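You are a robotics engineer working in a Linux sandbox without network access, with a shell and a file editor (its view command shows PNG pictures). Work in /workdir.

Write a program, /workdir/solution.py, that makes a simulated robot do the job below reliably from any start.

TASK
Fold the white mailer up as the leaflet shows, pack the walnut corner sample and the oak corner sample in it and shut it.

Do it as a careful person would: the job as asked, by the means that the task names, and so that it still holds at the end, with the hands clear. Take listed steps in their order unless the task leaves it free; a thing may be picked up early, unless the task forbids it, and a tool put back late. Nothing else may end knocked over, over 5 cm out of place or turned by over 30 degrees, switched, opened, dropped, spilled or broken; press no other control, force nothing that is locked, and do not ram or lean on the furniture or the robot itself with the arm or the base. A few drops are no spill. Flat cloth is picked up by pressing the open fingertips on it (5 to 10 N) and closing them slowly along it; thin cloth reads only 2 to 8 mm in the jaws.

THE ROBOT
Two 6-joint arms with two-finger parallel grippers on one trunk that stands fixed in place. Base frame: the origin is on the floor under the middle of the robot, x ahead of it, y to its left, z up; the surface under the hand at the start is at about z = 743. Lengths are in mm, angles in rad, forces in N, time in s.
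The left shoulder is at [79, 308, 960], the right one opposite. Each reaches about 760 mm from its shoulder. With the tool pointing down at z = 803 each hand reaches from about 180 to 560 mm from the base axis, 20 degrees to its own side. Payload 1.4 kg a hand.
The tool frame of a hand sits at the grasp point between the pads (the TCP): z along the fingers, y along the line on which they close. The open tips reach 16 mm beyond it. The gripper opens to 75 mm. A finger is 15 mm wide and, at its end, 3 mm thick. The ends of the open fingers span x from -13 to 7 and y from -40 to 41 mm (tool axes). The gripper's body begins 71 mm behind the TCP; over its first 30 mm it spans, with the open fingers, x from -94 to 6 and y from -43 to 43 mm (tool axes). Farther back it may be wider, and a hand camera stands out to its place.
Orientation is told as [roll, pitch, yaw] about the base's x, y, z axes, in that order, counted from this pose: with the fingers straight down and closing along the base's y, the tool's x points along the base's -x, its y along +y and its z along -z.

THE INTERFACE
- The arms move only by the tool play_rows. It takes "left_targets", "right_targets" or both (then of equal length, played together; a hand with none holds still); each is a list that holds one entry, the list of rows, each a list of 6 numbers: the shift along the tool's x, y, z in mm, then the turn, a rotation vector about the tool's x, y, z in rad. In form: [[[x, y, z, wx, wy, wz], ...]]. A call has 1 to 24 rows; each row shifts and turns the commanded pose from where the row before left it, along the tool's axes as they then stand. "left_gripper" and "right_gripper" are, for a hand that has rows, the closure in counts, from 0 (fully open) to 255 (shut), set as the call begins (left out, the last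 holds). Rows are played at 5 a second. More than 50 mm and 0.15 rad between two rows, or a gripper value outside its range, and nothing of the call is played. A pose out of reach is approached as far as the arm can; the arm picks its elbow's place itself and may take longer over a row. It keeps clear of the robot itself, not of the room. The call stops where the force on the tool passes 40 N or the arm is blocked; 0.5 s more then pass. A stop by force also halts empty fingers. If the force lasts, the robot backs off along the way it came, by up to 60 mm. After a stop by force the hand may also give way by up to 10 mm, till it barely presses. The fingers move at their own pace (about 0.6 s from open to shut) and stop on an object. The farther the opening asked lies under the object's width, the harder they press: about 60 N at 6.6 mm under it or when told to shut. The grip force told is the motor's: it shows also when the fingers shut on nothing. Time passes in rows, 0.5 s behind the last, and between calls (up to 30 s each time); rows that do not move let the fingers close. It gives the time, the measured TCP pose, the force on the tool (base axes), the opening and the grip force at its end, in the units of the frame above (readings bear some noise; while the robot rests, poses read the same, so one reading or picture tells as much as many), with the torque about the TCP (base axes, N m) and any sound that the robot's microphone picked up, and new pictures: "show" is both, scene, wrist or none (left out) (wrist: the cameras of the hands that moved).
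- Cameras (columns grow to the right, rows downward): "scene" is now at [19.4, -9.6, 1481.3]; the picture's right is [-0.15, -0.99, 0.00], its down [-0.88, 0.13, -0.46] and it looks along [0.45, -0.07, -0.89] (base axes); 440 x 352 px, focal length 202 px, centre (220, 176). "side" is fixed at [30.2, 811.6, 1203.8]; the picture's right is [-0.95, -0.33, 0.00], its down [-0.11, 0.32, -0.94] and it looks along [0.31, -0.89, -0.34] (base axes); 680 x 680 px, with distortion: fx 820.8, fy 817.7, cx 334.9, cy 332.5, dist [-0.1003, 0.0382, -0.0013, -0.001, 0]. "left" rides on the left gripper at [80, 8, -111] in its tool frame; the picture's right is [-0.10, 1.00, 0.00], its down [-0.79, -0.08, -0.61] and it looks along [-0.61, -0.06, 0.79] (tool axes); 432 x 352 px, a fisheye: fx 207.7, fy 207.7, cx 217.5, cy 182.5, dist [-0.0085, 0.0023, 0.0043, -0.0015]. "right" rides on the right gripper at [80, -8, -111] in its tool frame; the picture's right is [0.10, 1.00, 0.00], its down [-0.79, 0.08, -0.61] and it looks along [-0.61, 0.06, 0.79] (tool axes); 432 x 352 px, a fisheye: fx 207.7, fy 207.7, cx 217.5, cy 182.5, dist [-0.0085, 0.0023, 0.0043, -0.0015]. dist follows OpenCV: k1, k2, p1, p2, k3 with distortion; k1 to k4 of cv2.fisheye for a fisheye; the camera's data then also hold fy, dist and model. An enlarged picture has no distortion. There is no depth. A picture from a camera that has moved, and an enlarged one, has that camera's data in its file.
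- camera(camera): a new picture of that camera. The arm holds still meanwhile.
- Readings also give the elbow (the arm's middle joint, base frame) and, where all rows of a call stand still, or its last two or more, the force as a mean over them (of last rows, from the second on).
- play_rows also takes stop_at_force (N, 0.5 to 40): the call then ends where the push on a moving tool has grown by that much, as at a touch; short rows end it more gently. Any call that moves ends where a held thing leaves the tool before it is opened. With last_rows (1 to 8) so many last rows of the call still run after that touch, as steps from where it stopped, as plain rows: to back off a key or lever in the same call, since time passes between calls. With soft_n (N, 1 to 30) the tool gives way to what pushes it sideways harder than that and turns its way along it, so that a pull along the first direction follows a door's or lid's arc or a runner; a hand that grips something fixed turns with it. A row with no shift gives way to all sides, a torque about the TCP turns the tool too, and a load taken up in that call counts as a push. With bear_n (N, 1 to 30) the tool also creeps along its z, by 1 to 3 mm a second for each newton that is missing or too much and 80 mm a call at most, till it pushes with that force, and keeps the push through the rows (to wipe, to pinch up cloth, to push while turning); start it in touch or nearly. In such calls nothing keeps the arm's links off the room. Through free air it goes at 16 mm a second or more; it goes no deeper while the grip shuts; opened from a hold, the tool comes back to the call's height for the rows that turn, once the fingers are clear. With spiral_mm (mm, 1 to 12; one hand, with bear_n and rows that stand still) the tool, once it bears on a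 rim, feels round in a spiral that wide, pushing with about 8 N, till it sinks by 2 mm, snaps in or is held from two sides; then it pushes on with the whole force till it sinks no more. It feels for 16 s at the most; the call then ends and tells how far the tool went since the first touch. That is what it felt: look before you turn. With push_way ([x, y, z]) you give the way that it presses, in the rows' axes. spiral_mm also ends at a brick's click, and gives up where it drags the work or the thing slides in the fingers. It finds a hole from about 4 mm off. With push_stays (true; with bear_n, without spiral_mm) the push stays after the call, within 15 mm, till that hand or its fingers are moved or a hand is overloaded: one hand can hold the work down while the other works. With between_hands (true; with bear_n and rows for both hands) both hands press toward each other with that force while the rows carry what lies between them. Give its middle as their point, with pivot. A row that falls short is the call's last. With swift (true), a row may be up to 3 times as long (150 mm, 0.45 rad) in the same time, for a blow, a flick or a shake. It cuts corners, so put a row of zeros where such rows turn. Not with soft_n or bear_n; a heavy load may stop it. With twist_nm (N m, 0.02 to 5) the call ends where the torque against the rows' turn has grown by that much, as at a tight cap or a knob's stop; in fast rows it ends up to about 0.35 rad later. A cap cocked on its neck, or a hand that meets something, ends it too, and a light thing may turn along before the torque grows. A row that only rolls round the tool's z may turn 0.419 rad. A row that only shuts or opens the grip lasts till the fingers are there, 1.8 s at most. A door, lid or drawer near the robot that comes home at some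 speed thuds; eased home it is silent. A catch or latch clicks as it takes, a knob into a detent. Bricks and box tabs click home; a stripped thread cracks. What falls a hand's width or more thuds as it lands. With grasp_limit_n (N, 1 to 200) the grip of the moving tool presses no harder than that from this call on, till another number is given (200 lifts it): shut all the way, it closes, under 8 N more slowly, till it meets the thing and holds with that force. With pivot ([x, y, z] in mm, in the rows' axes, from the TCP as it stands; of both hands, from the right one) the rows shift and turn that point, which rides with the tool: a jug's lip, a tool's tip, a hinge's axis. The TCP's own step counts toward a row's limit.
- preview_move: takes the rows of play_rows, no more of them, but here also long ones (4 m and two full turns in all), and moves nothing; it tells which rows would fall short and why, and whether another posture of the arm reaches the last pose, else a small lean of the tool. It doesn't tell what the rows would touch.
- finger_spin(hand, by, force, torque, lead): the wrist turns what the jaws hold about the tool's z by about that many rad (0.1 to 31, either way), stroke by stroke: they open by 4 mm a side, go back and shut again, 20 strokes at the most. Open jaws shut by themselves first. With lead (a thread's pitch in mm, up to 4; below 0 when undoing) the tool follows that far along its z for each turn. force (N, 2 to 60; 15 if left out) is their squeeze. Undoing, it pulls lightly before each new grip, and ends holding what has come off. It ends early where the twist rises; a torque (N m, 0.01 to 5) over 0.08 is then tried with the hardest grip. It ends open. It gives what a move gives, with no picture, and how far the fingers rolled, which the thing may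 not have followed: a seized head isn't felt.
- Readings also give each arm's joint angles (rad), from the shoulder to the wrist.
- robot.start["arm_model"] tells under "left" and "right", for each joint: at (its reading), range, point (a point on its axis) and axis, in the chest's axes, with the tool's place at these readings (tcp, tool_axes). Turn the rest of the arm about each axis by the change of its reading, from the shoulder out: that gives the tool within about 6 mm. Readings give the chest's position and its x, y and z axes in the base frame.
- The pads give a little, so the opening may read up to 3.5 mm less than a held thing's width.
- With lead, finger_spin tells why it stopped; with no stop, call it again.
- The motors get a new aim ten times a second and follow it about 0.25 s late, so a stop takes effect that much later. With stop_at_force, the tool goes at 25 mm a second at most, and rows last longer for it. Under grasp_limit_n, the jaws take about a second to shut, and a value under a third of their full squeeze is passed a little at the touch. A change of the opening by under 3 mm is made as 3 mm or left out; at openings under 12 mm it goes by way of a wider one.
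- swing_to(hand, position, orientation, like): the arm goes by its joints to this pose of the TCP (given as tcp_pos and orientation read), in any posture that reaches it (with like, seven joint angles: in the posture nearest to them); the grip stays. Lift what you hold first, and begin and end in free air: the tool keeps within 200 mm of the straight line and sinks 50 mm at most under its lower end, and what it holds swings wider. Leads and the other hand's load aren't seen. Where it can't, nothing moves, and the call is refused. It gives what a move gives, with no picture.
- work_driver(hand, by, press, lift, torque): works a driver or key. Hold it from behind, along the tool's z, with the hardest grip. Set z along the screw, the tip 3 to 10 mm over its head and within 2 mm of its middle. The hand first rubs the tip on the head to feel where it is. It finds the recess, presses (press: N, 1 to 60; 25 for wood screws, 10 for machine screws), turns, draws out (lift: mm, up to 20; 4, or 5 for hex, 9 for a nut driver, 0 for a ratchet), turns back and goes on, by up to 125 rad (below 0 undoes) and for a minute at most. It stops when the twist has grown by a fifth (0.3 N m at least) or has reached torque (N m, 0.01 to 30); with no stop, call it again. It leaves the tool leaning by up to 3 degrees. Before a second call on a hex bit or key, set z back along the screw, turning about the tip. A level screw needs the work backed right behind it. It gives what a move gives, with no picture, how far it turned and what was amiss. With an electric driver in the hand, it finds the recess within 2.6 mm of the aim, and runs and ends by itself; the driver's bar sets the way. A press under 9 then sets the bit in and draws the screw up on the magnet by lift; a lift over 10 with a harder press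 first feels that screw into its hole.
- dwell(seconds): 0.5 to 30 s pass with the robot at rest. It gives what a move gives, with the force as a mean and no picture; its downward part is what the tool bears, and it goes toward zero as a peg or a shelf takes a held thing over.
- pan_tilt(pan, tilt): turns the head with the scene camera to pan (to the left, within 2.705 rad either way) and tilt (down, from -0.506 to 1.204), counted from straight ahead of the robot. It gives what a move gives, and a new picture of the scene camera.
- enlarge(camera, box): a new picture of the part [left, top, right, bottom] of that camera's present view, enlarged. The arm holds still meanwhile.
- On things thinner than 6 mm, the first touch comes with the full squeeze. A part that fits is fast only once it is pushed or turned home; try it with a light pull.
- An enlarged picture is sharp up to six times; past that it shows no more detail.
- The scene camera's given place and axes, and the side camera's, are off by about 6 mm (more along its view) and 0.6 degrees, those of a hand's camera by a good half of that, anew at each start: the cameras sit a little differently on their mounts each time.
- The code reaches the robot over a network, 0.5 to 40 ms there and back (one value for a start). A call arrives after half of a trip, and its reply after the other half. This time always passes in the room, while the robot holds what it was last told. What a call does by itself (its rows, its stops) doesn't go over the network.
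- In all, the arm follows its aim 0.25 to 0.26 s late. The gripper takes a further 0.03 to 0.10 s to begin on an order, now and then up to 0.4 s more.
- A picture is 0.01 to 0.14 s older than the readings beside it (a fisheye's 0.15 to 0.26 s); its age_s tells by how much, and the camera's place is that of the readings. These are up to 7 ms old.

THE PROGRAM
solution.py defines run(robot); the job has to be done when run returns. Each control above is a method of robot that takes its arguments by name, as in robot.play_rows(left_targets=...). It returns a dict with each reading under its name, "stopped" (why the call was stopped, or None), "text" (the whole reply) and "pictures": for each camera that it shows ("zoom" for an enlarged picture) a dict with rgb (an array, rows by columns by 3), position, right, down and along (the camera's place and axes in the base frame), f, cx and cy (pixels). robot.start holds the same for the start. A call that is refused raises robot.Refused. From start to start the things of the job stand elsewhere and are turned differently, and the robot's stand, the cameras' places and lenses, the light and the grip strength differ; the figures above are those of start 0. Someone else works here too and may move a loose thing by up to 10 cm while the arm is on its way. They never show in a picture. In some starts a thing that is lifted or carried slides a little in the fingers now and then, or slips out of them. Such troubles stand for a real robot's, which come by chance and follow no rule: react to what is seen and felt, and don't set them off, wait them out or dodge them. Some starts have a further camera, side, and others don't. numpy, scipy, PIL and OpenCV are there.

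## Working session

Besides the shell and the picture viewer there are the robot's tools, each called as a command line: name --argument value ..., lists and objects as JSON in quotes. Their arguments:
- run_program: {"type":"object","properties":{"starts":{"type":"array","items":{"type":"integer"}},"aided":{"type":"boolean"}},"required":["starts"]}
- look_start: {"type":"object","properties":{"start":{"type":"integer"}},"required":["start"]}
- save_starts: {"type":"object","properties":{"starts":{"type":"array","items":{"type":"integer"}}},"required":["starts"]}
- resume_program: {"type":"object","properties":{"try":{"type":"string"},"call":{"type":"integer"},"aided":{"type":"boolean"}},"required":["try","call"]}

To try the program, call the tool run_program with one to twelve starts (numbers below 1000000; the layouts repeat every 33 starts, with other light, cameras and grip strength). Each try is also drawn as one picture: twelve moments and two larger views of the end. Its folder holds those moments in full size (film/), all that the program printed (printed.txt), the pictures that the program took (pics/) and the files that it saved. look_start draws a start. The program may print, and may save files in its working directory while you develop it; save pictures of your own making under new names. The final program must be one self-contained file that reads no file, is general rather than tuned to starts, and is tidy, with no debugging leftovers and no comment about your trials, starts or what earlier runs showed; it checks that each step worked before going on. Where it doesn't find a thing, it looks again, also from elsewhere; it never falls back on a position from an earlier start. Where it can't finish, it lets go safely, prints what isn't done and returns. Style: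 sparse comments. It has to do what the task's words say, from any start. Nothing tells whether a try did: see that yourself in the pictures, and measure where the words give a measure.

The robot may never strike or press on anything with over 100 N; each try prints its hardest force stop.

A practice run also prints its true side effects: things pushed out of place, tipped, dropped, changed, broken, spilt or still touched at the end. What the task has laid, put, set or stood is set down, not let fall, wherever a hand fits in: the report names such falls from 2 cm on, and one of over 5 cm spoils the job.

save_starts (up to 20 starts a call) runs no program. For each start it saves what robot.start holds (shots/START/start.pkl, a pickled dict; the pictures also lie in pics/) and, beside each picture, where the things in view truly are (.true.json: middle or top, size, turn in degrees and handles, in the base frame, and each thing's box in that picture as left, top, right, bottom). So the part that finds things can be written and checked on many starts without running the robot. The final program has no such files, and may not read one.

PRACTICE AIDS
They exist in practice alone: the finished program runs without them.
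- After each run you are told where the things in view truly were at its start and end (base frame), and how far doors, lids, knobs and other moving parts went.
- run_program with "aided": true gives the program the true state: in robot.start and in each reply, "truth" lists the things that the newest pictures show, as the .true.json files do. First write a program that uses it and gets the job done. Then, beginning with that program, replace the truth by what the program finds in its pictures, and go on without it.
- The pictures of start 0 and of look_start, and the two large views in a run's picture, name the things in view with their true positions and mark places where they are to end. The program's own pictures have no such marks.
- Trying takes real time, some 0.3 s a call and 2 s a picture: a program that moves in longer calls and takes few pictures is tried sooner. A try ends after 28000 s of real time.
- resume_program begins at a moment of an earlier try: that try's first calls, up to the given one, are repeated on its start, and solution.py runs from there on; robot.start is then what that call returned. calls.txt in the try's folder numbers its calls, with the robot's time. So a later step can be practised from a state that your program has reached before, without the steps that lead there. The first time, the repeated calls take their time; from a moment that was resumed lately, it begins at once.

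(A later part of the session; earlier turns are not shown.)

View /workdir/m158.png

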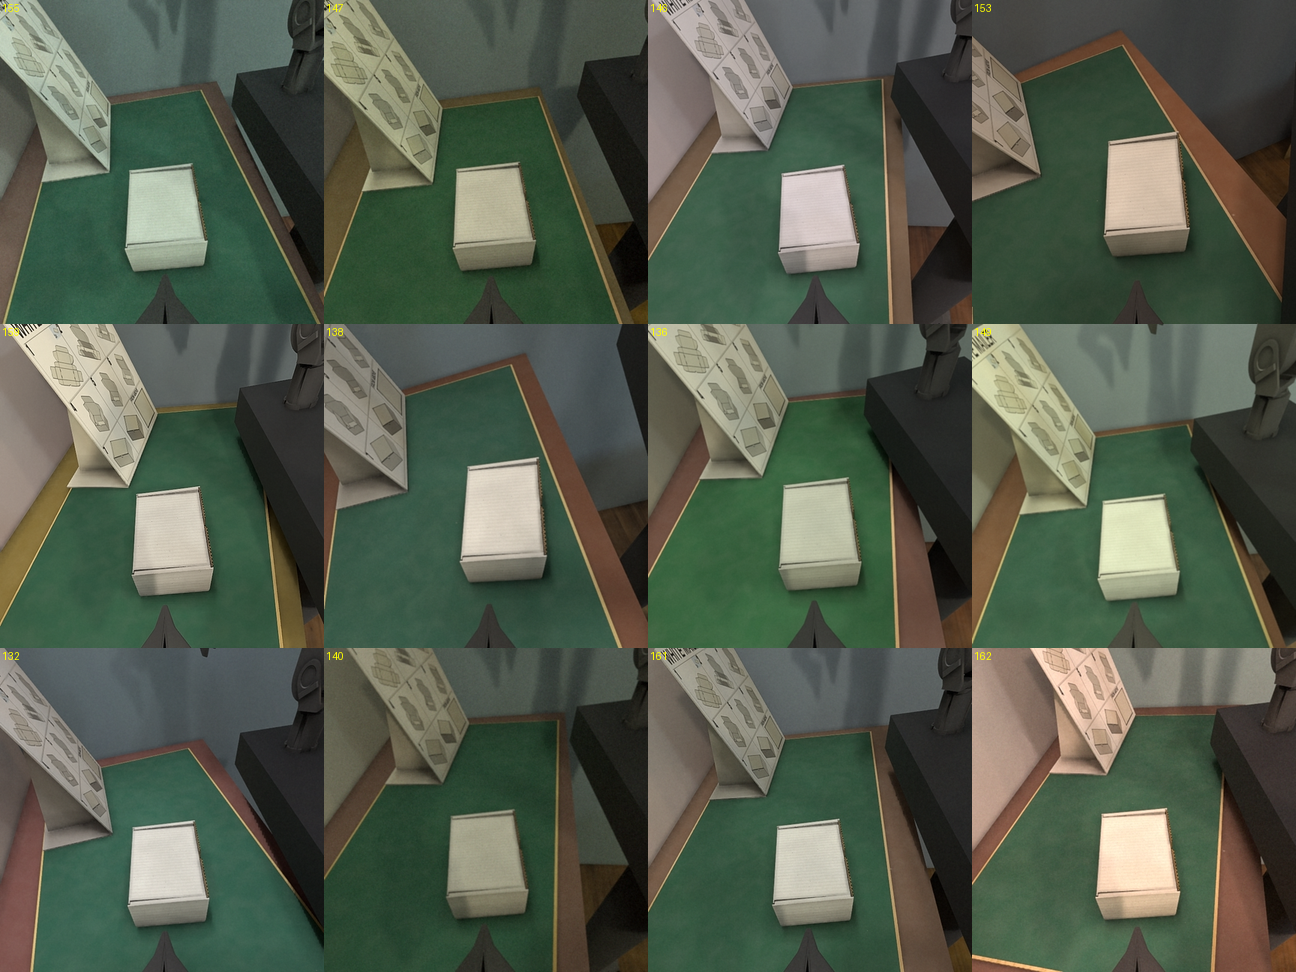

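run_program --starts '[331,332,333,335,337,339,340,341,342,343,346,348]'

```text
start 331: the program ran to its end; ended at 1454 s after 844 calls; force stops 1, the hardest at 40 N; side effects: none; picture: runs/159_start331/film.png
truly, at the start (base frame, mm): white mailer middle [389.0, 83.0, 747.0], turned -73.0 degrees; walnut corner sample middle [482.0, 456.0, 755.0], turned 146.0 degrees; white mailer inside top [393.0, 84.0, 748.0], turned -73.0 degrees; oak corner sample middle [506.0, -196.0, 755.0], turned 76.0 degrees; white mailer right front ear middle [335.0, -74.0, 747.0], turned to -0.0 degrees (shut 90.0, open 0.0); white mailer right outer wall middle [429.0, -52.0, 747.0], turned to 0.0 degrees (shut 90.0, open 0.0); white mailer right wall top middle [439.0, -85.0, 747.0], turned to -0.0 degrees (shut 90.0, open 0.0); white mailer front wall middle [295.0, 55.0, 747.0], turned to 0.0 degrees (shut 90.0, open 0.0); shirt mount middle [212.0, 703.0, 744.0], turned -76.0 degrees; white mailer right inner wall middle [449.0, -118.0, 747.0], turned to -0.0 degrees (shut 90.0, open 0.0); white mailer right back ear middle [520.0, -19.0, 747.0], turned to 0.0 degrees (shut 90.0, open 0.0); packing work board middle [528.0, 20.0, 741.0], turned -73.0 degrees; white mailer back wall middle [483.0, 111.0, 747.0], turned to 0.0 degrees (shut 90.0, open 0.0); white mailer left front ear middle [258.0, 184.0, 747.0], turned to -0.0 degrees (shut 90.0, open 0.0); white mailer left outer wall middle [349.0, 217.0, 747.0], turned to 0.0 degrees (shut 90.0, open 0.0); white mailer right lid wing middle [611.0, 23.0, 747.0], turned to 0.0 degrees (shut 90.0, open 0.0)
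truly, at the end (base frame, mm): white mailer middle [418.0, 100.0, 747.0], turned -87.0 degrees; walnut corner sample middle [483.0, 456.0, 755.0], turned 146.0 degrees; white mailer inside top [422.0, 100.0, 748.0], turned -87.0 degrees; oak corner sample middle [477.0, -321.0, 755.0], turned 59.0 degrees; shirt mount middle [212.0, 703.0, 744.0], turned -76.0 degrees; white mailer left lid wing middle [478.0, 224.0, 877.0], turned to 0.2 degrees (shut 90.0, open 0.0); white mailer left wall top middle [413.0, 205.0, 810.0], turned to 92.4 degrees (shut 90.0, open 0.0); white mailer left front ear middle [376.0, 203.0, 778.0], turned to 89.6 degrees (shut 90.0, open 0.0); white mailer left outer wall middle [412.0, 208.0, 779.0], turned to 89.6 degrees (shut 90.0, open 0.0); white mailer left inner wall middle [413.0, 201.0, 779.0], turned to 86.9 degrees (shut 90.0, open 0.0); white mailer left back ear middle [449.0, 207.0, 777.0], turned to 89.6 degrees (shut 90.0, open 0.0)
truly, parts that move: white mailer right front ear turns from 90 (shut) to 0 (open) degrees: -0 at the start, -8.3 to 148.5 on the way, 89.6 at the end; white mailer right outer wall turns from 90 (shut) to 0 (open) degrees: 0 at the start, -0.1 to 90.5 on the way, 89.6 at the end; white mailer right wall top turns from 90 (shut) to 0 (open) degrees: -0 at the start, -1.4 to 99.7 on the way, 92.1 at the end; white mailer front wall turns from 90 (shut) to 0 (open) degrees: 0 at the start, 0 to 138.9 on the way, 89.2 at the end; white mailer right inner wall turns from 90 (shut) to 0 (open) degrees: -0 at the start, -0.2 to 113.2 on the way, 87.2 at the end; white mailer right back ear turns from 90 (shut) to 0 (open) degrees: 0 at the start, -11.1 to 164.7 on the way, 89.6 at the end; white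 mailer back wall turns from 90 (shut) to 0 (open) degrees: 0 at the start, 0 to 90.7 on the way, 90.1 at the end; white mailer left front ear turns from 90 (shut) to 0 (open) degrees: -0 at the start, -8.3 to 113.5 on the way, 89.6 at the end
Stopped: could not lock the right side. Not done: folding the mailer up; packing the samples; shutting the mailer

start 332: the program ran to its end; ended at 1193 s after 689 calls; force stops 0; side effects: none; picture: runs/159_start332/film.png
truly, at the start (base frame, mm): white mailer middle [434.0, -111.0, 751.0], turned -101.0 degrees; walnut corner sample middle [643.0, 77.0, 759.0], turned 129.0 degrees; white mailer inside top [438.0, -112.0, 752.0], turned -101.0 degrees; oak corner sample middle [422.0, -443.0, 759.0], turned -79.0 degrees; shirt mount middle [490.0, 530.0, 748.0], turned -98.0 degrees; white mailer right inner wall middle [393.0, -316.0, 751.0], turned to -0.0 degrees (shut 90.0, open 0.0); white mailer right wall top middle [399.0, -282.0, 751.0], turned to -0.0 degrees (shut 90.0, open 0.0); white mailer right front ear middle [313.0, -224.0, 751.0], turned to -0.0 degrees (shut 90.0, open 0.0); white mailer right outer wall middle [406.0, -248.0, 751.0], turned to 0.0 degrees (shut 90.0, open 0.0); white mailer left inner wall middle [476.0, 94.0, 751.0], turned to -0.0 degrees (shut 90.0, open 0.0); white mailer left front ear middle [366.0, 41.0, 751.0], turned to -0.0 degrees (shut 90.0, open 0.0); white mailer left wall top middle [469.0, 61.0, 751.0], turned to -0.0 degrees (shut 90.0, open 0.0); mailer leaflet middle [632.0, -564.0, 882.0], turned -101.0 degrees; white mailer right back ear middle [502.0, -262.0, 751.0], turned to 0.0 degrees (shut 90.0, open 0.0)
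truly, at the end (base frame, mm): white mailer middle [419.0, -77.0, 751.0], turned -92.0 degrees; walnut corner sample middle [421.0, -98.0, 762.0], turned 88.0 degrees; white mailer inside top [423.0, -77.0, 752.0], turned -92.0 degrees; oak corner sample middle [421.0, -58.0, 762.0], turned -91.0 degrees; shirt mount middle [490.0, 530.0, 748.0], turned -98.0 degrees; white mailer right wall top middle [415.0, -182.0, 814.0], turned to 92.8 degrees (shut 90.0, open 0.0); white mailer right front ear middle [378.0, -180.0, 782.0], turned to 89.6 degrees (shut 90.0, open 0.0); mailer leaflet middle [632.0, -564.0, 882.0], turned -101.0 degrees; white mailer right outer wall middle [414.0, -185.0, 783.0], turned to 89.6 degrees (shut 90.0, open 0.0); white mailer left wall top middle [423.0, 28.0, 814.0], turned to 92.5 degrees (shut 90.0, open 0.0); white mailer left front ear middle [386.0, 30.0, 782.0], turned to 89.6 degrees (shut 90.0, open 0.0); white mailer right inner wall middle [415.0, -178.0, 783.0], turned to 86.5 degrees (shut 90.0, open 0.0); white mailer right lid wing middle [415.0, -174.0, 788.0], turned to 90.1 degrees (shut 90.0, open 0.0)
truly, parts that move: white mailer right inner wall turns from 90 (shut) to 0 (open) degrees: -0 at the start, -0.1 to 112.3 on the way, 86.5 at the end; white mailer right wall top turns from 90 (shut) to 0 (open) degrees: -0 at the start, -0 to 99.4 on the way, 92.8 at the end; white mailer right front ear turns from 90 (shut) to 0 (open) degrees: -0 at the start, -4.9 to 155.1 on the way, 89.6 at the end; white mailer right outer wall turns from 90 (shut) to 0 (open) degrees: 0 at the start, -0.1 to 90.5 on the way, 89.6 at the end; white mailer left inner wall turns from 90 (shut) to 0 (open) degrees: -0 at the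 start, -0 to 113.8 on the way, 86.8 at the end; white mailer left front ear turns from 90 (shut) to 0 (open) degrees: -0 at the start, -4.9 to 116.6 on the way, 89.6 at the end; white mailer left wall top turns from 90 (shut) to 0 (open) degrees: -0 at the start, -0 to 98.4 on the way, 92.5 at the end; white mailer right back ear turns from 90 (shut) to 0 (open) degrees: 0 at the start, -6.8 to 167.3 on the way, 89.6 at the end
The mailer is folded up and shut, with both samples in it.

start 333: the program ran to its end; ended at 1189 s after 732 calls; force stops 0; side effects: walnut sample was dropped, not set down; walnut corner sample was let fall 9 cm into its place; picture: runs/159_start333/film.png
truly, at the start (base frame, mm): white mailer middle [444.0, -123.0, 741.0], turned -95.0 degrees; walnut corner sample middle [709.0, 222.0, 750.0], turned -22.0 degrees; white mailer inside top [448.0, -124.0, 743.0], turned -95.0 degrees; oak corner sample middle [451.0, -505.0, 750.0], turned -139.0 degrees; white mailer right front ear middle [336.0, -249.0, 741.0], turned to -0.0 degrees (shut 90.0, open 0.0); white mailer right wall top middle [428.0, -298.0, 741.0], turned to -0.0 degrees (shut 90.0, open 0.0); white mailer right inner wall middle [425.0, -332.0, 741.0], turned to -0.0 degrees (shut 90.0, open 0.0); white mailer right outer wall middle [431.0, -263.0, 741.0], turned to 0.0 degrees (shut 90.0, open 0.0); white mailer right back ear middle [528.0, -266.0, 741.0], turned to 0.0 degrees (shut 90.0, open 0.0); white mailer front wall middle [347.0, -115.0, 741.0], turned to 0.0 degrees (shut 90.0, open 0.0); packing work board middle [550.0, -233.0, 735.0], turned -95.0 degrees; white mailer back wall middle [542.0, -132.0, 741.0], turned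 to 0.0 degrees (shut 90.0, open 0.0); white mailer right lid wing middle [628.0, -261.0, 741.0], turned to 0.0 degrees (shut 90.0, open 0.0); shirt mount middle [562.0, 532.0, 739.0], turned -101.0 degrees; white mailer left front ear middle [360.0, 20.0, 741.0], turned to -0.0 degrees (shut 90.0, open 0.0); white mailer lid middle [638.0, -141.0, 741.0], turned to -0.0 degrees (shut 90.0, open 0.0)
truly, at the end (base frame, mm): white mailer middle [419.0, -78.0, 741.0], turned -91.0 degrees; walnut corner sample middle [324.0, -439.0, 780.0], turned -1.0 degrees; white mailer inside top [423.0, -78.0, 743.0], turned -91.0 degrees; oak corner sample middle [422.0, -59.0, 753.0], turned 178.0 degrees; shirt mount middle [562.0, 532.0, 739.0], turned -101.0 degrees; white mailer left wall top middle [422.0, 27.0, 804.0], turned to 92.5 degrees (shut 90.0, open 0.0); white mailer left front ear middle [385.0, 28.0, 772.0], turned to 89.6 degrees (shut 90.0, open 0.0); white mailer left lid wing middle [468.0, 18.0, 871.0], turned to 91.2 degrees (shut 90.0, open 0.0); white mailer right wall top middle [417.0, -183.0, 804.0], turned to 92.8 degrees (shut 90.0, open 0.0); white mailer right front ear middle [380.0, -182.0, 772.0], turned to 89.6 degrees (shut 90.0, open 0.0); white mailer right lid wing middle [464.0, -176.0, 871.0], turned to 90.0 degrees (shut 90.0, open 0.0); white mailer left outer wall middle [422.0, 31.0, 773.0], turned to 89.6 degrees (shut 90.0, open 0.0)
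truly, parts that move: white mailer right front ear turns from 90 (shut) to 0 (open) degrees: -0 at the start, -5.2 to 155.2 on the way, 89.6 at the end; white mailer right wall top turns from 90 (shut) to 0 (open) degrees: -0 at the start, -0 to 99.7 on the way, 92.8 at the end; white mailer right inner wall turns from 90 (shut) to 0 (open) degrees: -0 at the start, -0.1 to 112.9 on the way, 86.6 at the end; white mailer right outer wall turns from 90 (shut) to 0 (open) degrees: 0 at the start, -0.1 to 90.4 on the way, 89.6 at the end; white mailer right back ear turns from 90 (shut) to 0 (open) degrees: 0 at the start, -8.7 to 165.4 on the way, 89.6 at the end; white mailer front wall turns from 90 (shut) to 0 (open) degrees: 0 at the start, 0 to 137.3 on the way, 89.6 at the end; white mailer back wall turns from 90 (shut) to 0 (open) degrees: 0 at the start, 0 to 91.1 on the way, 89.1 at the end; white mailer right lid wing turns from 90 (shut) to 0 (open) degrees: 0 at the start, 0 to 172 on the way, 90 at the end
Stopped: could not pack the samples. Not done: packing the samples; shutting the mailer

start 335: the program ran to its end; ended at 1189 s after 683 calls; force stops 0; side effects: none; picture: runs/159_start335/film.png
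truly, at the start (base frame, mm): white mailer middle [391.0, 1.0, 759.0], turned -77.0 degrees; walnut corner sample middle [500.0, 333.0, 767.0], turned 121.0 degrees; white mailer inside top [395.0, 2.0, 760.0], turned -77.0 degrees; oak corner sample middle [569.0, -392.0, 767.0], turned -119.0 degrees; white mailer left front ear middle [267.0, 110.0, 759.0], turned to -0.0 degrees (shut 90.0, open 0.0); white mailer left outer wall middle [360.0, 137.0, 759.0], turned to 0.0 degrees (shut 90.0, open 0.0); white mailer left wall top middle [352.0, 171.0, 759.0], turned to -0.0 degrees (shut 90.0, open 0.0); white mailer left inner wall middle [344.0, 204.0, 759.0], turned to -0.0 degrees (shut 90.0, open 0.0); white mailer front wall middle [296.0, -21.0, 759.0], turned to 0.0 degrees (shut 90.0, open 0.0); white mailer left back ear middle [455.0, 154.0, 759.0], turned to 0.0 degrees (shut 90.0, open 0.0); white mailer back wall middle [487.0, 23.0, 759.0], turned to 0.0 degrees (shut 90.0, open 0.0); white mailer left lid wing middle [555.0, 162.0, 759.0], turned to 0.0 degrees (shut 90.0, open 0.0); white mailer right front ear middle [327.0, -152.0, 759.0], turned to -0.0 degrees (shut 90.0, open 0.0); white mailer lid middle [581.0, 44.0, 759.0], turned to -0.0 degrees (shut 90.0, open 0.0); white mailer right outer wall middle [423.0, -136.0, 759.0], turned to 0.0 degrees (shut 90.0, open 0.0); packing work board middle [526.0, -71.0, 753.0], turned -77.0 degrees
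truly, at the end (base frame, mm): white mailer middle [397.0, 17.0, 759.0], turned -92.0 degrees; walnut corner sample middle [392.0, 0.0, 770.0], turned 88.0 degrees; white mailer inside top [401.0, 16.0, 760.0], turned -92.0 degrees; oak corner sample middle [395.0, 41.0, 770.0], turned -94.0 degrees; shirt mount middle [252.0, 638.0, 756.0], turned -80.0 degrees; white mailer left wall top middle [401.0, 122.0, 822.0], turned to 92.7 degrees (shut 90.0, open 0.0); white mailer left front ear middle [364.0, 123.0, 790.0], turned to 89.6 degrees (shut 90.0, open 0.0); white mailer left outer wall middle [401.0, 125.0, 791.0], turned to 89.6 degrees (shut 90.0, open 0.0); white mailer left inner wall middle [401.0, 118.0, 791.0], turned to 86.7 degrees (shut 90.0, open 0.0); white mailer left lid wing middle [401.0, 114.0, 796.0], turned to 89.1 degrees (shut 90.0, open 0.0); white mailer right wall top middle [394.0, -89.0, 822.0], turned to 92.5 degrees (shut 90.0, open 0.0); white mailer right front ear middle [357.0, -87.0, 790.0], turned to 89.6 degrees (shut 90.0, open 0.0); white mailer left back ear middle [437.0, 121.0, 789.0], turned to 89.6 degrees (shut 90.0, open 0.0); white mailer right outer wall middle [394.0, -92.0, 791.0], turned to 89.6 degrees (shut 90.0, open 0.0); white mailer right inner wall middle [394.0, -85.0, 791.0], turned to 86.9 degrees (shut 90.0, open 0.0); white mailer right lid wing middle [394.0, -80.0, 796.0], turned to 90.8 degrees (shut 90.0, open 0.0)
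truly, parts that move: white mailer left front ear turns from 90 (shut) to 0 (open) degrees: -0 at the start, -7.3 to 112.2 on the way, 89.6 at the end; white mailer left outer wall turns from 90 (shut) to 0 (open) degrees: 0 at the start, -0.3 to 90.5 on the way, 89.6 at the end; white mailer left wall top turns from 90 (shut) to 0 (open) degrees: -0 at the start, -0.3 to 98.4 on the way, 92.7 at the end; white mailer left inner wall turns from 90 (shut) to 0 (open) degrees: -0 at the start, -0 to 112.6 on the way, 86.7 at the end; white mailer front wall turns from 90 (shut) to 0 (open) degrees: 0 at the start, 0 to 138.4 on the way, 89.2 at the end; white mailer left back ear turns from 90 (shut) to 0 (open) degrees: 0 at the start, -8.7 to 133.3 on the way, 89.6 at the end; white mailer back wall turns from 90 (shut) to 0 (open) degrees: 0 at the start, 0 to 91.2 on the way, 90.7 at the end; white mailer left lid wing turns from 90 (shut) to 0 (open) degrees: 0 at the start, -12.3 to 172 on the way, 89.1 at the end
The mailer is folded up and shut, with both samples in it.

start 337: the program ran to its end; ended at 267 s after 164 calls; force stops 0; side effects: none; picture: runs/159_start337/film.png
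truly, at the start (base frame, mm): white mailer middle [386.0, -154.0, 751.0], turned -78.0 degrees; walnut corner sample middle [641.0, 115.0, 760.0], turned 86.0 degrees; white mailer inside top [390.0, -153.0, 753.0], turned -78.0 degrees; oak corner sample middle [400.0, -482.0, 760.0], turned 31.0 degrees; white mailer right front ear middle [320.0, -306.0, 751.0], turned to -0.0 degrees (shut 90.0, open 0.0); white mailer right wall top middle [424.0, -324.0, 751.0], turned to -0.0 degrees (shut 90.0, open 0.0); white mailer right inner wall middle [431.0, -358.0, 751.0], turned to -0.0 degrees (shut 90.0, open 0.0); white mailer right outer wall middle [416.0, -290.0, 751.0], turned to 0.0 degrees (shut 90.0, open 0.0); packing work board middle [462.0, -270.0, 745.0], turned -95.0 degrees; white mailer front wall middle [290.0, -175.0, 751.0], turned to 0.0 degrees (shut 90.0, open 0.0); shirt mount middle [457.0, 517.0, 749.0], turned -98.0 degrees; white mailer right back ear middle [509.0, -264.0, 751.0], turned to 0.0 degrees (shut 90.0, open 0.0); white mailer back wall middle [482.0, -132.0, 751.0], turned to -0.0 degrees (shut 90.0, open 0.0); white mailer right lid wing middle [603.0, -229.0, 751.0], turned to 0.0 degrees (shut 90.0, open 0.0); white mailer left front ear middle [262.0, -43.0, 751.0], turned to -0.0 degrees (shut 90.0, open 0.0); mailer leaflet middle [605.0, -588.0, 882.0], turned -95.0 degrees
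truly, at the end (base frame, mm): white mailer middle [386.0, -154.0, 751.0], turned -78.0 degrees; walnut corner sample middle [404.0, -49.0, 763.0], turned 96.0 degrees; white mailer inside top [390.0, -153.0, 753.0], turned -78.0 degrees; oak corner sample middle [400.0, -482.0, 760.0], turned 31.0 degrees; white mailer right front ear middle [321.0, -306.0, 751.0], turned to 0.0 degrees (shut 90.0, open 0.0); shirt mount middle [457.0, 517.0, 749.0], turned -98.0 degrees; white mailer right inner wall middle [431.0, -358.0, 751.0], turned to -0.0 degrees (shut 90.0, open 0.0); white mailer right wall top middle [424.0, -324.0, 751.0], turned to -0.0 degrees (shut 90.0, open 0.0); white mailer right outer wall middle [416.0, -290.0, 751.0], turned to 0.0 degrees (shut 90.0, open 0.0); mailer leaflet middle [605.0, -588.0, 882.0], turned -95.0 degrees; white mailer left inner wall middle [341.0, 51.0, 751.0], turned to -0.0 degrees (shut 90.0, open 0.0); packing work board middle [462.0, -270.0, 745.0], turned -95.0 degrees; white mailer front wall middle [290.0, -175.0, 751.0], turned to 0.0 degrees (shut 90.0, open 0.0); white mailer left wall top middle [348.0, 17.0, 751.0], turned to -0.0 degrees (shut 90.0, open 0.0)
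truly, parts that move: white mailer right front ear turns from 90 (shut) to 0 (open) degrees: -0 at the start, -0 to -0 on the way, 0 at the end; white mailer right wall top turns from 90 (shut) to 0 (open) degrees: -0 at the start, -0 to -0 on the way, -0 at the end; white mailer right inner wall turns from 90 (shut) to 0 (open) degrees: -0 at the start, -0 to -0 on the way, -0 at the end; white mailer right outer wall turns from 90 (shut) to 0 (open) degrees: 0 at the start, 0 to 0 on the way, 0 at the end; white mailer front wall turns from 90 (shut) to 0 (open) degrees: 0 at the start, 0 to 0 on the way, 0 at the end; white mailer right back ear turns from 90 (shut) to 0 (open) degrees: 0 at the start, 0 to 0 on the way, 0 at the end; white mailer back wall turns from 90 (shut) to 0 (open) degrees: -0 at the start, -0 to -0 on the way, -0 at the end; white mailer right lid wing turns from 90 (shut) to 0 (open) degrees: 0 at the start, 0 to 0 on the way, 0 at the end
Stopped: could not put the samples aside. Not done: finding the mailer and the samples and bringing them within reach; folding the mailer up; packing the samples; shutting the mailer

start 339: the program ran to its end; ended at 1289 s after 728 calls; force stops 0; side effects: none; picture: runs/159_start339/film.png
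truly, at the start (base frame, mm): white mailer middle [387.0, -180.0, 749.0], turned -107.0 degrees; walnut corner sample middle [680.0, -23.0, 757.0], turned -30.0 degrees; white mailer inside top [391.0, -181.0, 750.0], turned -107.0 degrees; oak corner sample middle [428.0, -482.0, 757.0], turned 68.0 degrees; shirt mount middle [557.0, 440.0, 746.0], turned -104.0 degrees; white mailer right inner wall middle [326.0, -379.0, 749.0], turned to -0.0 degrees (shut 90.0, open 0.0); white mailer right wall top middle [336.0, -347.0, 749.0], turned to -0.0 degrees (shut 90.0, open 0.0); white mailer right front ear middle [255.0, -280.0, 749.0], turned to -0.0 degrees (shut 90.0, open 0.0); white mailer right outer wall middle [346.0, -313.0, 749.0], turned to 0.0 degrees (shut 90.0, open 0.0); mailer leaflet middle [539.0, -650.0, 880.0], turned -107.0 degrees; white mailer left inner wall middle [449.0, 20.0, 749.0], turned to -0.0 degrees (shut 90.0, open 0.0); white mailer right back ear middle [440.0, -337.0, 749.0], turned to 0.0 degrees (shut 90.0, open 0.0); white mailer left front ear middle [335.0, -22.0, 749.0], turned to -0.0 degrees (shut 90.0, open 0.0); white mailer left wall top middle [439.0, -13.0, 749.0], turned to -0.0 degrees (shut 90.0, open 0.0)
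truly, at the end (base frame, mm): white mailer middle [413.0, -74.0, 749.0], turned -94.0 degrees; walnut corner sample middle [413.0, -103.0, 760.0], turned -2.0 degrees; white mailer inside top [417.0, -75.0, 750.0], turned -94.0 degrees; oak corner sample middle [417.0, -56.0, 760.0], turned 176.0 degrees; mailer leaflet middle [539.0, -650.0, 880.0], turned -107.0 degrees; shirt mount middle [557.0, 440.0, 746.0], turned -104.0 degrees; packing work board middle [469.0, -309.0, 743.0], turned -107.0 degrees; white mailer left wall top middle [420.0, 31.0, 811.0], turned to 92.0 degrees (shut 90.0, open 0.0); white mailer left front ear middle [383.0, 33.0, 779.0], turned to 89.6 degrees (shut 90.0, open 0.0); white mailer right wall top middle [405.0, -179.0, 811.0], turned to 92.7 degrees (shut 90.0, open 0.0); white mailer left outer wall middle [421.0, 34.0, 780.0], turned to 89.6 degrees (shut 90.0, open 0.0); white mailer right front ear middle [368.0, -176.0, 779.0], turned to 89.6 degrees (shut 90.0, open 0.0); white mailer left inner wall middle [420.0, 27.0, 780.0], turned to 87.3 degrees (shut 90.0, open 0.0); white mailer left lid wing middle [420.0, 23.0, 786.0], turned to 89.9 degrees (shut 90.0, open 0.0); white mailer right outer wall middle [404.0, -182.0, 780.0], turned to 89.6 degrees (shut 90.0, open 0.0); white mailer right inner wall middle [405.0, -175.0, 780.0], turned to 86.6 degrees (shut 90.0, open 0.0)
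truly, parts that move: white mailer right inner wall turns from 90 (shut) to 0 (open) degrees: -0 at the start, -0 to 112.5 on the way, 86.6 at the end; white mailer right wall top turns from 90 (shut) to 0 (open) degrees: -0 at the start, -0.1 to 99.6 on the way, 92.7 at the end; white mailer right front ear turns from 90 (shut) to 0 (open) degrees: -0 at the start, -6.3 to 156.1 on the way, 89.6 at the end; white mailer right outer wall turns from 90 (shut) to 0 (open) degrees: 0 at the start, -0.1 to 90.4 on the way, 89.6 at the end; white mailer left inner wall turns from 90 (shut) to 0 (open) degrees: -0 at the start, -0 to 112.9 on the way, 87.3 at the end; white mailer right back ear turns from 90 (shut) to 0 (open) degrees: 0 at the start, -9.9 to 165.9 on the way, 89.6 at the end; white mailer left front ear turns from 90 (shut) to 0 (open) degrees: -0 at the start, -6.3 to 116.8 on the way, 89.6 at the end; white mailer left wall top turns from 90 (shut) to 0 (open) degrees: -0 at the start, -0 to 99.2 on the way, 92 at the end
The mailer is folded up and shut, with both samples in it.

start 340: the program ran to its end; ended at 1269 s after 747 calls; force stops 0; side effects: none; picture: runs/159_start340/film.png
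truly, at the start (base frame, mm): white mailer middle [348.0, -16.0, 747.0], turned -84.0 degrees; walnut corner sample middle [459.0, 368.0, 756.0], turned 32.0 degrees; white mailer inside top [352.0, -16.0, 749.0], turned -84.0 degrees; oak corner sample middle [498.0, -380.0, 756.0], turned -148.0 degrees; white mailer right wall top middle [365.0, -190.0, 747.0], turned to -0.0 degrees (shut 90.0, open 0.0); white mailer right outer wall middle [362.0, -156.0, 747.0], turned to 0.0 degrees (shut 90.0, open 0.0); white mailer right inner wall middle [368.0, -224.0, 747.0], turned to -0.0 degrees (shut 90.0, open 0.0); white mailer right front ear middle [265.0, -160.0, 747.0], turned to -0.0 degrees (shut 90.0, open 0.0); white mailer left outer wall middle [335.0, 123.0, 747.0], turned to 0.0 degrees (shut 90.0, open 0.0); white mailer right back ear middle [458.0, -141.0, 747.0], turned to 0.0 degrees (shut 90.0, open 0.0); white mailer left wall top middle [332.0, 158.0, 747.0], turned to -0.0 degrees (shut 90.0, open 0.0); white mailer left front ear middle [239.0, 109.0, 747.0], turned to -0.0 degrees (shut 90.0, open 0.0); white mailer left inner wall middle [328.0, 192.0, 747.0], turned to -0.0 degrees (shut 90.0, open 0.0); packing work board middle [472.0, -105.0, 741.0], turned -84.0 degrees; white mailer left back ear middle [432.0, 127.0, 747.0], turned to 0.0 degrees (shut 90.0, open 0.0); white mailer front wall middle [251.0, -26.0, 747.0], turned to 0.0 degrees (shut 90.0, open 0.0)
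truly, at the end (base frame, mm): white mailer middle [414.0, 0.0, 747.0], turned -90.0 degrees; walnut corner sample middle [419.0, -15.0, 759.0], turned 89.0 degrees; white mailer inside top [418.0, 0.0, 749.0], turned -90.0 degrees; oak corner sample middle [418.0, 21.0, 759.0], turned -89.0 degrees; shirt mount middle [227.0, 678.0, 745.0], turned -80.0 degrees; white mailer left wall top middle [415.0, 106.0, 810.0], turned to 92.6 degrees (shut 90.0, open 0.0); white mailer left front ear middle [378.0, 106.0, 778.0], turned to 89.6 degrees (shut 90.0, open 0.0); white mailer left outer wall middle [415.0, 109.0, 779.0], turned to 89.6 degrees (shut 90.0, open 0.0); white mailer left inner wall middle [415.0, 102.0, 779.0], turned to 86.7 degrees (shut 90.0, open 0.0); white mailer left lid wing middle [415.0, 98.0, 784.0], turned to 89.1 degrees (shut 90.0, open 0.0); white mailer right wall top middle [414.0, -105.0, 810.0], turned to 92.6 degrees (shut 90.0, open 0.0); white mailer right front ear middle [377.0, -104.0, 778.0], turned to 89.6 degrees (shut 90.0, open 0.0); white mailer left back ear middle [451.0, 105.0, 777.0], turned to 89.6 degrees (shut 90.0, open 0.0); white mailer right outer wall middle [414.0, -108.0, 779.0], turned to 89.6 degrees (shut 90.0, open 0.0); mailer leaflet middle [670.0, -392.0, 878.0], turned -84.0 degrees; white mailer right inner wall middle [414.0, -101.0, 779.0], turned to 86.7 degrees (shut 90.0, open 0.0)
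truly, parts that move: white mailer right wall top turns from 90 (shut) to 0 (open) degrees: -0 at the start, -0 to 99.4 on the way, 92.6 at the end; white mailer right outer wall turns from 90 (shut) to 0 (open) degrees: 0 at the start, -0.1 to 90.4 on the way, 89.6 at the end; white mailer right inner wall turns from 90 (shut) to 0 (open) degrees: -0 at the start, -0 to 113.9 on the way, 86.7 at the end; white mailer right front ear turns from 90 (shut) to 0 (open) degrees: -0 at the start, -6.3 to 160.2 on the way, 89.6 at the end; white mailer left outer wall turns from 90 (shut) to 0 (open) degrees: 0 at the start, -0.1 to 90.5 on the way, 89.6 at the end; white mailer right back ear turns from 90 (shut) to 0 (open) degrees: 0 at the start, -8.2 to 163.2 on the way, 89.6 at the end; white mailer left wall top turns from 90 (shut) to 0 (open) degrees: -0 at the start, -0 to 98.5 on the way, 92.6 at the end; white mailer left front ear turns from 90 (shut) to 0 (open) degrees: -0 at the start, -6.3 to 116.8 on the way, 89.6 at the end
The mailer is folded up and shut, with both samples in it.

start 341: the program ran to its end; ended at 1209 s after 756 calls; force stops 0; side effects: none; picture: runs/159_start341/film.png
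truly, at the start (base frame, mm): white mailer middle [345.0, -38.0, 760.0], turned -95.0 degrees; walnut corner sample middle [519.0, 238.0, 768.0], turned -71.0 degrees; white mailer inside top [349.0, -38.0, 761.0], turned -95.0 degrees; oak corner sample middle [381.0, -440.0, 768.0], turned -103.0 degrees; white mailer right wall top middle [330.0, -212.0, 760.0], turned to -0.0 degrees (shut 90.0, open 0.0); white mailer right inner wall middle [327.0, -246.0, 760.0], turned to -0.0 degrees (shut 90.0, open 0.0); white mailer right outer wall middle [333.0, -177.0, 760.0], turned to 0.0 degrees (shut 90.0, open 0.0); white mailer right front ear middle [237.0, -164.0, 760.0], turned to -0.0 degrees (shut 90.0, open 0.0); white mailer right back ear middle [430.0, -181.0, 760.0], turned to 0.0 degrees (shut 90.0, open 0.0); packing work board middle [451.0, -148.0, 754.0], turned -95.0 degrees; white mailer right lid wing middle [530.0, -175.0, 760.0], turned to 0.0 degrees (shut 90.0, open 0.0); white mailer front wall middle [248.0, -29.0, 760.0], turned to 0.0 degrees (shut 90.0, open 0.0); white mailer back wall middle [443.0, -47.0, 760.0], turned to 0.0 degrees (shut 90.0, open 0.0); white mailer lid middle [539.0, -55.0, 760.0], turned to -0.0 degrees (shut 90.0, open 0.0); shirt mount middle [443.0, 605.0, 757.0], turned -98.0 degrees; mailer leaflet middle [592.0, -466.0, 891.0], turned -95.0 degrees
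truly, at the end (base frame, mm): white mailer middle [397.0, -17.0, 760.0], turned -81.0 degrees; walnut corner sample middle [408.0, -34.0, 771.0], turned 100.0 degrees; white mailer inside top [401.0, -16.0, 761.0], turned -81.0 degrees; oak corner sample middle [381.0, -440.0, 768.0], turned -103.0 degrees; shirt mount middle [443.0, 605.0, 757.0], turned -98.0 degrees; mailer leaflet middle [592.0, -466.0, 891.0], turned -95.0 degrees; white mailer left lid wing middle [427.0, 86.0, 890.0], turned to 91.0 degrees (shut 90.0, open 0.0); white mailer left wall top middle [380.0, 87.0, 822.0], turned to 92.5 degrees (shut 90.0, open 0.0); white mailer left front ear middle [344.0, 81.0, 790.0], turned to 89.6 degrees (shut 90.0, open 0.0); white mailer left outer wall middle [380.0, 90.0, 791.0], turned to 89.6 degrees (shut 90.0, open 0.0); white mailer left inner wall middle [381.0, 83.0, 791.0], turned to 86.8 degrees (shut 90.0, open 0.0); white mailer left back ear middle [417.0, 93.0, 790.0], turned to 89.6 degrees (shut 90.0, open 0.0); white mailer right front ear middle [377.0, -126.0, 790.0], turned to 89.6 degrees (shut 90.0, open 0.0); white mailer right wall top middle [413.0, -121.0, 822.0], turned to 92.7 degrees (shut 90.0, open 0.0); white mailer right outer wall middle [414.0, -124.0, 791.0], turned to 89.6 degrees (shut 90.0, open 0.0); white mailer right lid wing middle [458.0, -105.0, 890.0], turned to 91.6 degrees (shut 90.0, open 0.0)
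truly, parts that move: white mailer right wall top turns from 90 (shut) to 0 (open) degrees: -0 at the start, -0.1 to 98.9 on the way, 92.7 at the end; white mailer right inner wall turns from 90 (shut) to 0 (open) degrees: -0 at the start, -0 to 111.5 on the way, 86.7 at the end; white mailer right outer wall turns from 90 (shut) to 0 (open) degrees: 0 at the start, -0.1 to 90.4 on the way, 89.6 at the end; white mailer right front ear turns from 90 (shut) to 0 (open) degrees: -0 at the start, -6.1 to 156 on the way, 89.6 at the end; white mailer right back ear turns from 90 (shut) to 0 (open) degrees: 0 at the start, -7.8 to 165.6 on the way, 89.6 at the end; white mailer right lid wing turns from 90 (shut) to 0 (open) degrees: 0 at the start, 0 to 172 on the way, 91.6 at the end; white mailer front wall turns from 90 (shut) to 0 (open) degrees: 0 at the start, 0 to 137.8 on the way, 89.5 at the end; white mailer back wall turns from 90 (shut) to 0 (open) degrees: 0 at the start, 0 to 91.2 on the way, 89.1 at the end
Stopped: could not pack the samples. Not done: packing the samples; shutting the mailer

start 342: the program ran to its end; ended at 1253 s after 738 calls; force stops 0; side effects: none; picture: runs/159_start342/film.png
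truly, at the start (base frame, mm): white mailer middle [361.0, -45.0, 747.0], turned -99.0 degrees; walnut corner sample middle [703.0, 227.0, 756.0], turned 133.0 degrees; white mailer inside top [365.0, -45.0, 749.0], turned -99.0 degrees; oak corner sample middle [362.0, -364.0, 756.0], turned -70.0 degrees; white mailer right front ear middle [244.0, -162.0, 747.0], turned to -0.0 degrees (shut 90.0, open 0.0); white mailer right outer wall middle [339.0, -183.0, 747.0], turned to 0.0 degrees (shut 90.0, open 0.0); white mailer right wall top middle [333.0, -217.0, 747.0], turned to -0.0 degrees (shut 90.0, open 0.0); white mailer right inner wall middle [328.0, -251.0, 747.0], turned to -0.0 degrees (shut 90.0, open 0.0); white mailer front wall middle [265.0, -29.0, 747.0], turned to 0.0 degrees (shut 90.0, open 0.0); white mailer right back ear middle [435.0, -193.0, 747.0], turned to 0.0 degrees (shut 90.0, open 0.0); packing work board middle [459.0, -162.0, 741.0], turned -99.0 degrees; white mailer back wall middle [458.0, -60.0, 747.0], turned to 0.0 degrees (shut 90.0, open 0.0); white mailer right lid wing middle [535.0, -195.0, 747.0], turned to 0.0 degrees (shut 90.0, open 0.0); white mailer left inner wall middle [395.0, 162.0, 747.0], turned to -0.0 degrees (shut 90.0, open 0.0); white mailer left front ear middle [288.0, 104.0, 747.0], turned to -0.0 degrees (shut 90.0, open 0.0); white mailer left outer wall middle [384.0, 94.0, 747.0], turned to 0.0 degrees (shut 90.0, open 0.0)
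truly, at the end (base frame, mm): white mailer middle [395.0, -9.0, 747.0], turned -97.0 degrees; walnut corner sample middle [400.0, 12.0, 759.0], turned 172.0 degrees; white mailer inside top [399.0, -9.0, 749.0], turned -97.0 degrees; oak corner sample middle [395.0, -30.0, 759.0], turned -8.0 degrees; mailer leaflet middle [576.0, -490.0, 878.0], turned -99.0 degrees; white mailer left wall top middle [408.0, 96.0, 810.0], turned to 92.6 degrees (shut 90.0, open 0.0); white mailer left front ear middle [371.0, 100.0, 778.0], turned to 89.6 degrees (shut 90.0, open 0.0); white mailer left outer wall middle [408.0, 99.0, 779.0], turned to 89.6 degrees (shut 90.0, open 0.0); white mailer left inner wall middle [407.0, 92.0, 779.0], turned to 86.7 degrees (shut 90.0, open 0.0); white mailer left lid wing middle [407.0, 88.0, 784.0], turned to 89.1 degrees (shut 90.0, open 0.0); white mailer right wall top middle [382.0, -113.0, 810.0], turned to 92.5 degrees (shut 90.0, open 0.0); shirt mount middle [507.0, 641.0, 745.0], turned -99.0 degrees; white mailer left back ear middle [444.0, 91.0, 777.0], turned to 89.6 degrees (shut 90.0, open 0.0); white mailer right front ear middle [345.0, -109.0, 778.0], turned to 89.6 degrees (shut 90.0, open 0.0); white mailer right outer wall middle [382.0, -116.0, 779.0], turned to 89.6 degrees (shut 90.0, open 0.0); white mailer right inner wall middle [382.0, -109.0, 779.0], turned to 86.9 degrees (shut 90.0, open 0.0)
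truly, parts that move: white mailer right front ear turns from 90 (shut) to 0 (open) degrees: -0 at the start, -5.9 to 150.3 on the way, 89.6 at the end; white mailer right outer wall turns from 90 (shut) to 0 (open) degrees: 0 at the start, -0.1 to 90.4 on the way, 89.6 at the end; white mailer right wall top turns from 90 (shut) to 0 (open) degrees: -0 at the start, -0 to 98.7 on the way, 92.5 at the end; white mailer right inner wall turns from 90 (shut) to 0 (open) degrees: -0 at the start, -0 to 106.8 on the way, 86.9 at the end; white mailer front wall turns from 90 (shut) to 0 (open) degrees: 0 at the start, 0 to 137.7 on the way, 89.2 at the end; white mailer right back ear turns from 90 (shut) to 0 (open) degrees: 0 at the start, -10.6 to 166.5 on the way, 89.6 at the end; white mailer back wall turns from 90 (shut) to 0 (open) degrees: 0 at the start, 0 to 91.2 on the way, 90.6 at the end; white mailer right lid wing turns from 90 (shut) to 0 (open) degrees: 0 at the start, -1.4 to 172 on the way, 90.7 at the end
The mailer is folded up and shut, with both samples in it.

start 343: the program ran to its end; ended at 1300 s after 763 calls; force stops 0; side effects: none; picture: runs/159_start343/film.png
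truly, at the start (base frame, mm): white mailer middle [356.0, -58.0, 753.0], turned -87.0 degrees; walnut corner sample middle [615.0, 225.0, 761.0], turned 23.0 degrees; white mailer inside top [360.0, -58.0, 754.0], turned -87.0 degrees; oak corner sample middle [417.0, -401.0, 761.0], turned -123.0 degrees; white mailer right front ear middle [268.0, -198.0, 753.0], turned to -0.0 degrees (shut 90.0, open 0.0); white mailer right outer wall middle [365.0, -198.0, 753.0], turned to 0.0 degrees (shut 90.0, open 0.0); white mailer front wall middle [259.0, -64.0, 753.0], turned to 0.0 degrees (shut 90.0, open 0.0); white mailer right wall top middle [367.0, -233.0, 753.0], turned to -0.0 degrees (shut 90.0, open 0.0); shirt mount middle [350.0, 597.0, 750.0], turned -87.0 degrees; white mailer right inner wall middle [369.0, -267.0, 753.0], turned to -0.0 degrees (shut 90.0, open 0.0); white mailer right back ear middle [461.0, -187.0, 753.0], turned to 0.0 degrees (shut 90.0, open 0.0); white mailer back wall middle [454.0, -52.0, 753.0], turned to 0.0 degrees (shut 90.0, open 0.0); packing work board middle [477.0, -151.0, 747.0], turned -87.0 degrees; white mailer left front ear middle [252.0, 71.0, 753.0], turned to -0.0 degrees (shut 90.0, open 0.0); white mailer left outer wall middle [348.0, 82.0, 753.0], turned to 0.0 degrees (shut 90.0, open 0.0); white mailer left inner wall middle [344.0, 151.0, 753.0], turned to -0.0 degrees (shut 90.0, open 0.0)
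truly, at the end (base frame, mm): white mailer middle [416.0, -6.0, 753.0], turned -89.0 degrees; walnut corner sample middle [422.0, -27.0, 764.0], turned 91.0 degrees; white mailer inside top [420.0, -5.0, 754.0], turned -89.0 degrees; oak corner sample middle [422.0, 16.0, 764.0], turned -89.0 degrees; shirt mount middle [350.0, 597.0, 750.0], turned -87.0 degrees; white mailer left wall top middle [415.0, 100.0, 815.0], turned to 92.6 degrees (shut 90.0, open 0.0); white mailer left front ear middle [378.0, 99.0, 783.0], turned to 89.6 degrees (shut 90.0, open 0.0); white mailer left outer wall middle [415.0, 103.0, 784.0], turned to 89.6 degrees (shut 90.0, open 0.0); white mailer left inner wall middle [415.0, 96.0, 784.0], turned to 86.7 degrees (shut 90.0, open 0.0); white mailer left lid wing middle [415.0, 91.0, 790.0], turned to 91.8 degrees (shut 90.0, open 0.0); white mailer left back ear middle [451.0, 100.0, 783.0], turned to 89.6 degrees (shut 90.0, open 0.0); mailer leaflet middle [664.0, -445.0, 884.0], turned -87.0 degrees; white mailer right wall top middle [418.0, -111.0, 815.0], turned to 92.7 degrees (shut 90.0, open 0.0)
truly, parts that move: white mailer right front ear turns from 90 (shut) to 0 (open) degrees: -0 at the start, -6.4 to 160.8 on the way, 89.6 at the end; white mailer right outer wall turns from 90 (shut) to 0 (open) degrees: 0 at the start, -0.1 to 90.5 on the way, 89.6 at the end; white mailer front wall turns from 90 (shut) to 0 (open) degrees: 0 at the start, 0 to 137.9 on the way, 89.2 at the end; white mailer right wall top turns from 90 (shut) to 0 (open) degrees: -0 at the start, -0 to 99.7 on the way, 92.7 at the end; white mailer right inner wall turns from 90 (shut) to 0 (open) degrees: -0 at the start, -0.2 to 111.5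 on the way, 86.6 at the end; white mailer right back ear turns from 90 (shut) to 0 (open) degrees: 0 at the start, -9.8 to 163.4 on the way, 89.6 at the end; white mailer back wall turns from 90 (shut) to 0 (open) degrees: 0 at the start, 0 to 91.2 on the way, 90.6 at the end; white mailer left front ear turns from 90 (shut) to 0 (open) degrees: -0 at the start, -6.4 to 114.2 on the way, 89.6 at the end
The mailer is folded up and shut, with both samples in it.

start 346: the program ran to its end; ended at 1276 s after 738 calls; force stops 0; side effects: none; picture: runs/159_start346/film.png
truly, at the start (base frame, mm): white mailer middle [332.0, 10.0, 751.0], turned -74.0 degrees; walnut corner sample middle [512.0, 373.0, 759.0], turned 2.0 degrees; white mailer inside top [336.0, 11.0, 752.0], turned -74.0 degrees; oak corner sample middle [510.0, -295.0, 759.0], turned 146.0 degrees; white mailer left outer wall middle [293.0, 144.0, 751.0], turned to 0.0 degrees (shut 90.0, open 0.0); white mailer left wall top middle [284.0, 178.0, 751.0], turned to -0.0 degrees (shut 90.0, open 0.0); white mailer left back ear middle [388.0, 166.0, 751.0], turned to 0.0 degrees (shut 90.0, open 0.0); white mailer left inner wall middle [274.0, 211.0, 751.0], turned to -0.0 degrees (shut 90.0, open 0.0); white mailer left front ear middle [202.0, 113.0, 751.0], turned to -0.0 degrees (shut 90.0, open 0.0); white mailer back wall middle [426.0, 37.0, 751.0], turned to 0.0 degrees (shut 90.0, open 0.0); white mailer front wall middle [238.0, -17.0, 751.0], turned to 0.0 degrees (shut 90.0, open 0.0); white mailer left lid wing middle [487.0, 180.0, 751.0], turned to 0.0 degrees (shut 90.0, open 0.0); white mailer lid middle [519.0, 63.0, 751.0], turned to -0.0 degrees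 (shut 90.0, open 0.0); packing work board middle [470.0, -55.0, 745.0], turned -74.0 degrees; white mailer right outer wall middle [371.0, -125.0, 751.0], turned to 0.0 degrees (shut 90.0, open 0.0); white mailer right back ear middle [462.0, -93.0, 751.0], turned to 0.0 degrees (shut 90.0, open 0.0)
truly, at the end (base frame, mm): white mailer middle [408.0, 59.0, 751.0], turned -83.0 degrees; walnut corner sample middle [415.0, 39.0, 762.0], turned 7.0 degrees; white mailer inside top [412.0, 60.0, 752.0], turned -83.0 degrees; oak corner sample middle [412.0, 82.0, 762.0], turned -173.0 degrees; shirt mount middle [196.0, 695.0, 748.0], turned -78.0 degrees; white mailer left wall top middle [395.0, 164.0, 814.0], turned to 92.6 degrees (shut 90.0, open 0.0); white mailer left front ear middle [358.0, 159.0, 782.0], turned to 89.6 degrees (shut 90.0, open 0.0); white mailer left outer wall middle [394.0, 167.0, 783.0], turned to 89.6 degrees (shut 90.0, open 0.0); white mailer left inner wall middle [395.0, 160.0, 783.0], turned to 86.7 degrees (shut 90.0, open 0.0); white mailer left lid wing middle [396.0, 155.0, 788.0], turned to 90.4 degrees (shut 90.0, open 0.0); white mailer left back ear middle [431.0, 168.0, 781.0], turned to 89.6 degrees (shut 90.0, open 0.0)
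truly, parts that move: white mailer left outer wall turns from 90 (shut) to 0 (open) degrees: 0 at the start, -0.1 to 90.5 on the way, 89.6 at the end; white mailer left wall top turns from 90 (shut) to 0 (open) degrees: -0 at the start, -0.1 to 98.1 on the way, 92.6 at the end; white mailer left back ear turns from 90 (shut) to 0 (open) degrees: 0 at the start, -9.6 to 132.2 on the way, 89.6 at the end; white mailer left inner wall turns from 90 (shut) to 0 (open) degrees: -0 at the start, -0 to 112.9 on the way, 86.7 at the end; white mailer left front ear turns from 90 (shut) to 0 (open) degrees: -0 at the start, -6.5 to 114.8 on the way, 89.6 at the end; white mailer back wall turns from 90 (shut) to 0 (open) degrees: 0 at the start, 0 to 91.4 on the way, 90.6 at the end; white mailer front wall turns from 90 (shut) to 0 (open) degrees: 0 at the start, 0 to 138 on the way, 89.2 at the end; white mailer left lid wing turns from 90 (shut) to 0 (open) degrees: 0 at the start, -12.1 to 172 on the way, 90.4 at the end
The mailer is folded up and shut, with both samples in it.

start 348: the program ran to its end; ended at 1289 s after 756 calls; force stops 1, the hardest at 40 N; side effects: none; picture: runs/159_start348/film.png
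truly, at the start (base frame, mm): white mailer middle [309.0, -37.0, 748.0], turned -85.0 degrees; walnut corner sample middle [477.0, 228.0, 757.0], turned -160.0 degrees; white mailer inside top [313.0, -37.0, 750.0], turned -85.0 degrees; oak corner sample middle [371.0, -387.0, 757.0], turned -81.0 degrees; white mailer right wall top middle [324.0, -211.0, 748.0], turned to -0.0 degrees (shut 90.0, open 0.0); white mailer right inner wall middle [327.0, -245.0, 748.0], turned to -0.0 degrees (shut 90.0, open 0.0); white mailer right outer wall middle [321.0, -177.0, 748.0], turned to 0.0 degrees (shut 90.0, open 0.0); white mailer right back ear middle [417.0, -163.0, 748.0], turned to 0.0 degrees (shut 90.0, open 0.0); packing work board middle [432.0, -127.0, 742.0], turned -85.0 degrees; white mailer right front ear middle [224.0, -179.0, 748.0], turned to -0.0 degrees (shut 90.0, open 0.0); white mailer right lid wing middle [514.0, -141.0, 748.0], turned to 0.0 degrees (shut 90.0, open 0.0); white mailer back wall middle [407.0, -29.0, 748.0], turned to 0.0 degrees (shut 90.0, open 0.0); white mailer front wall middle [212.0, -45.0, 748.0], turned to 0.0 degrees (shut 90.0, open 0.0); white mailer lid middle [503.0, -21.0, 748.0], turned to -0.0 degrees (shut 90.0, open 0.0); mailer leaflet middle [626.0, -417.0, 880.0], turned -85.0 degrees; shirt mount middle [314.0, 668.0, 746.0], turned -89.0 degrees
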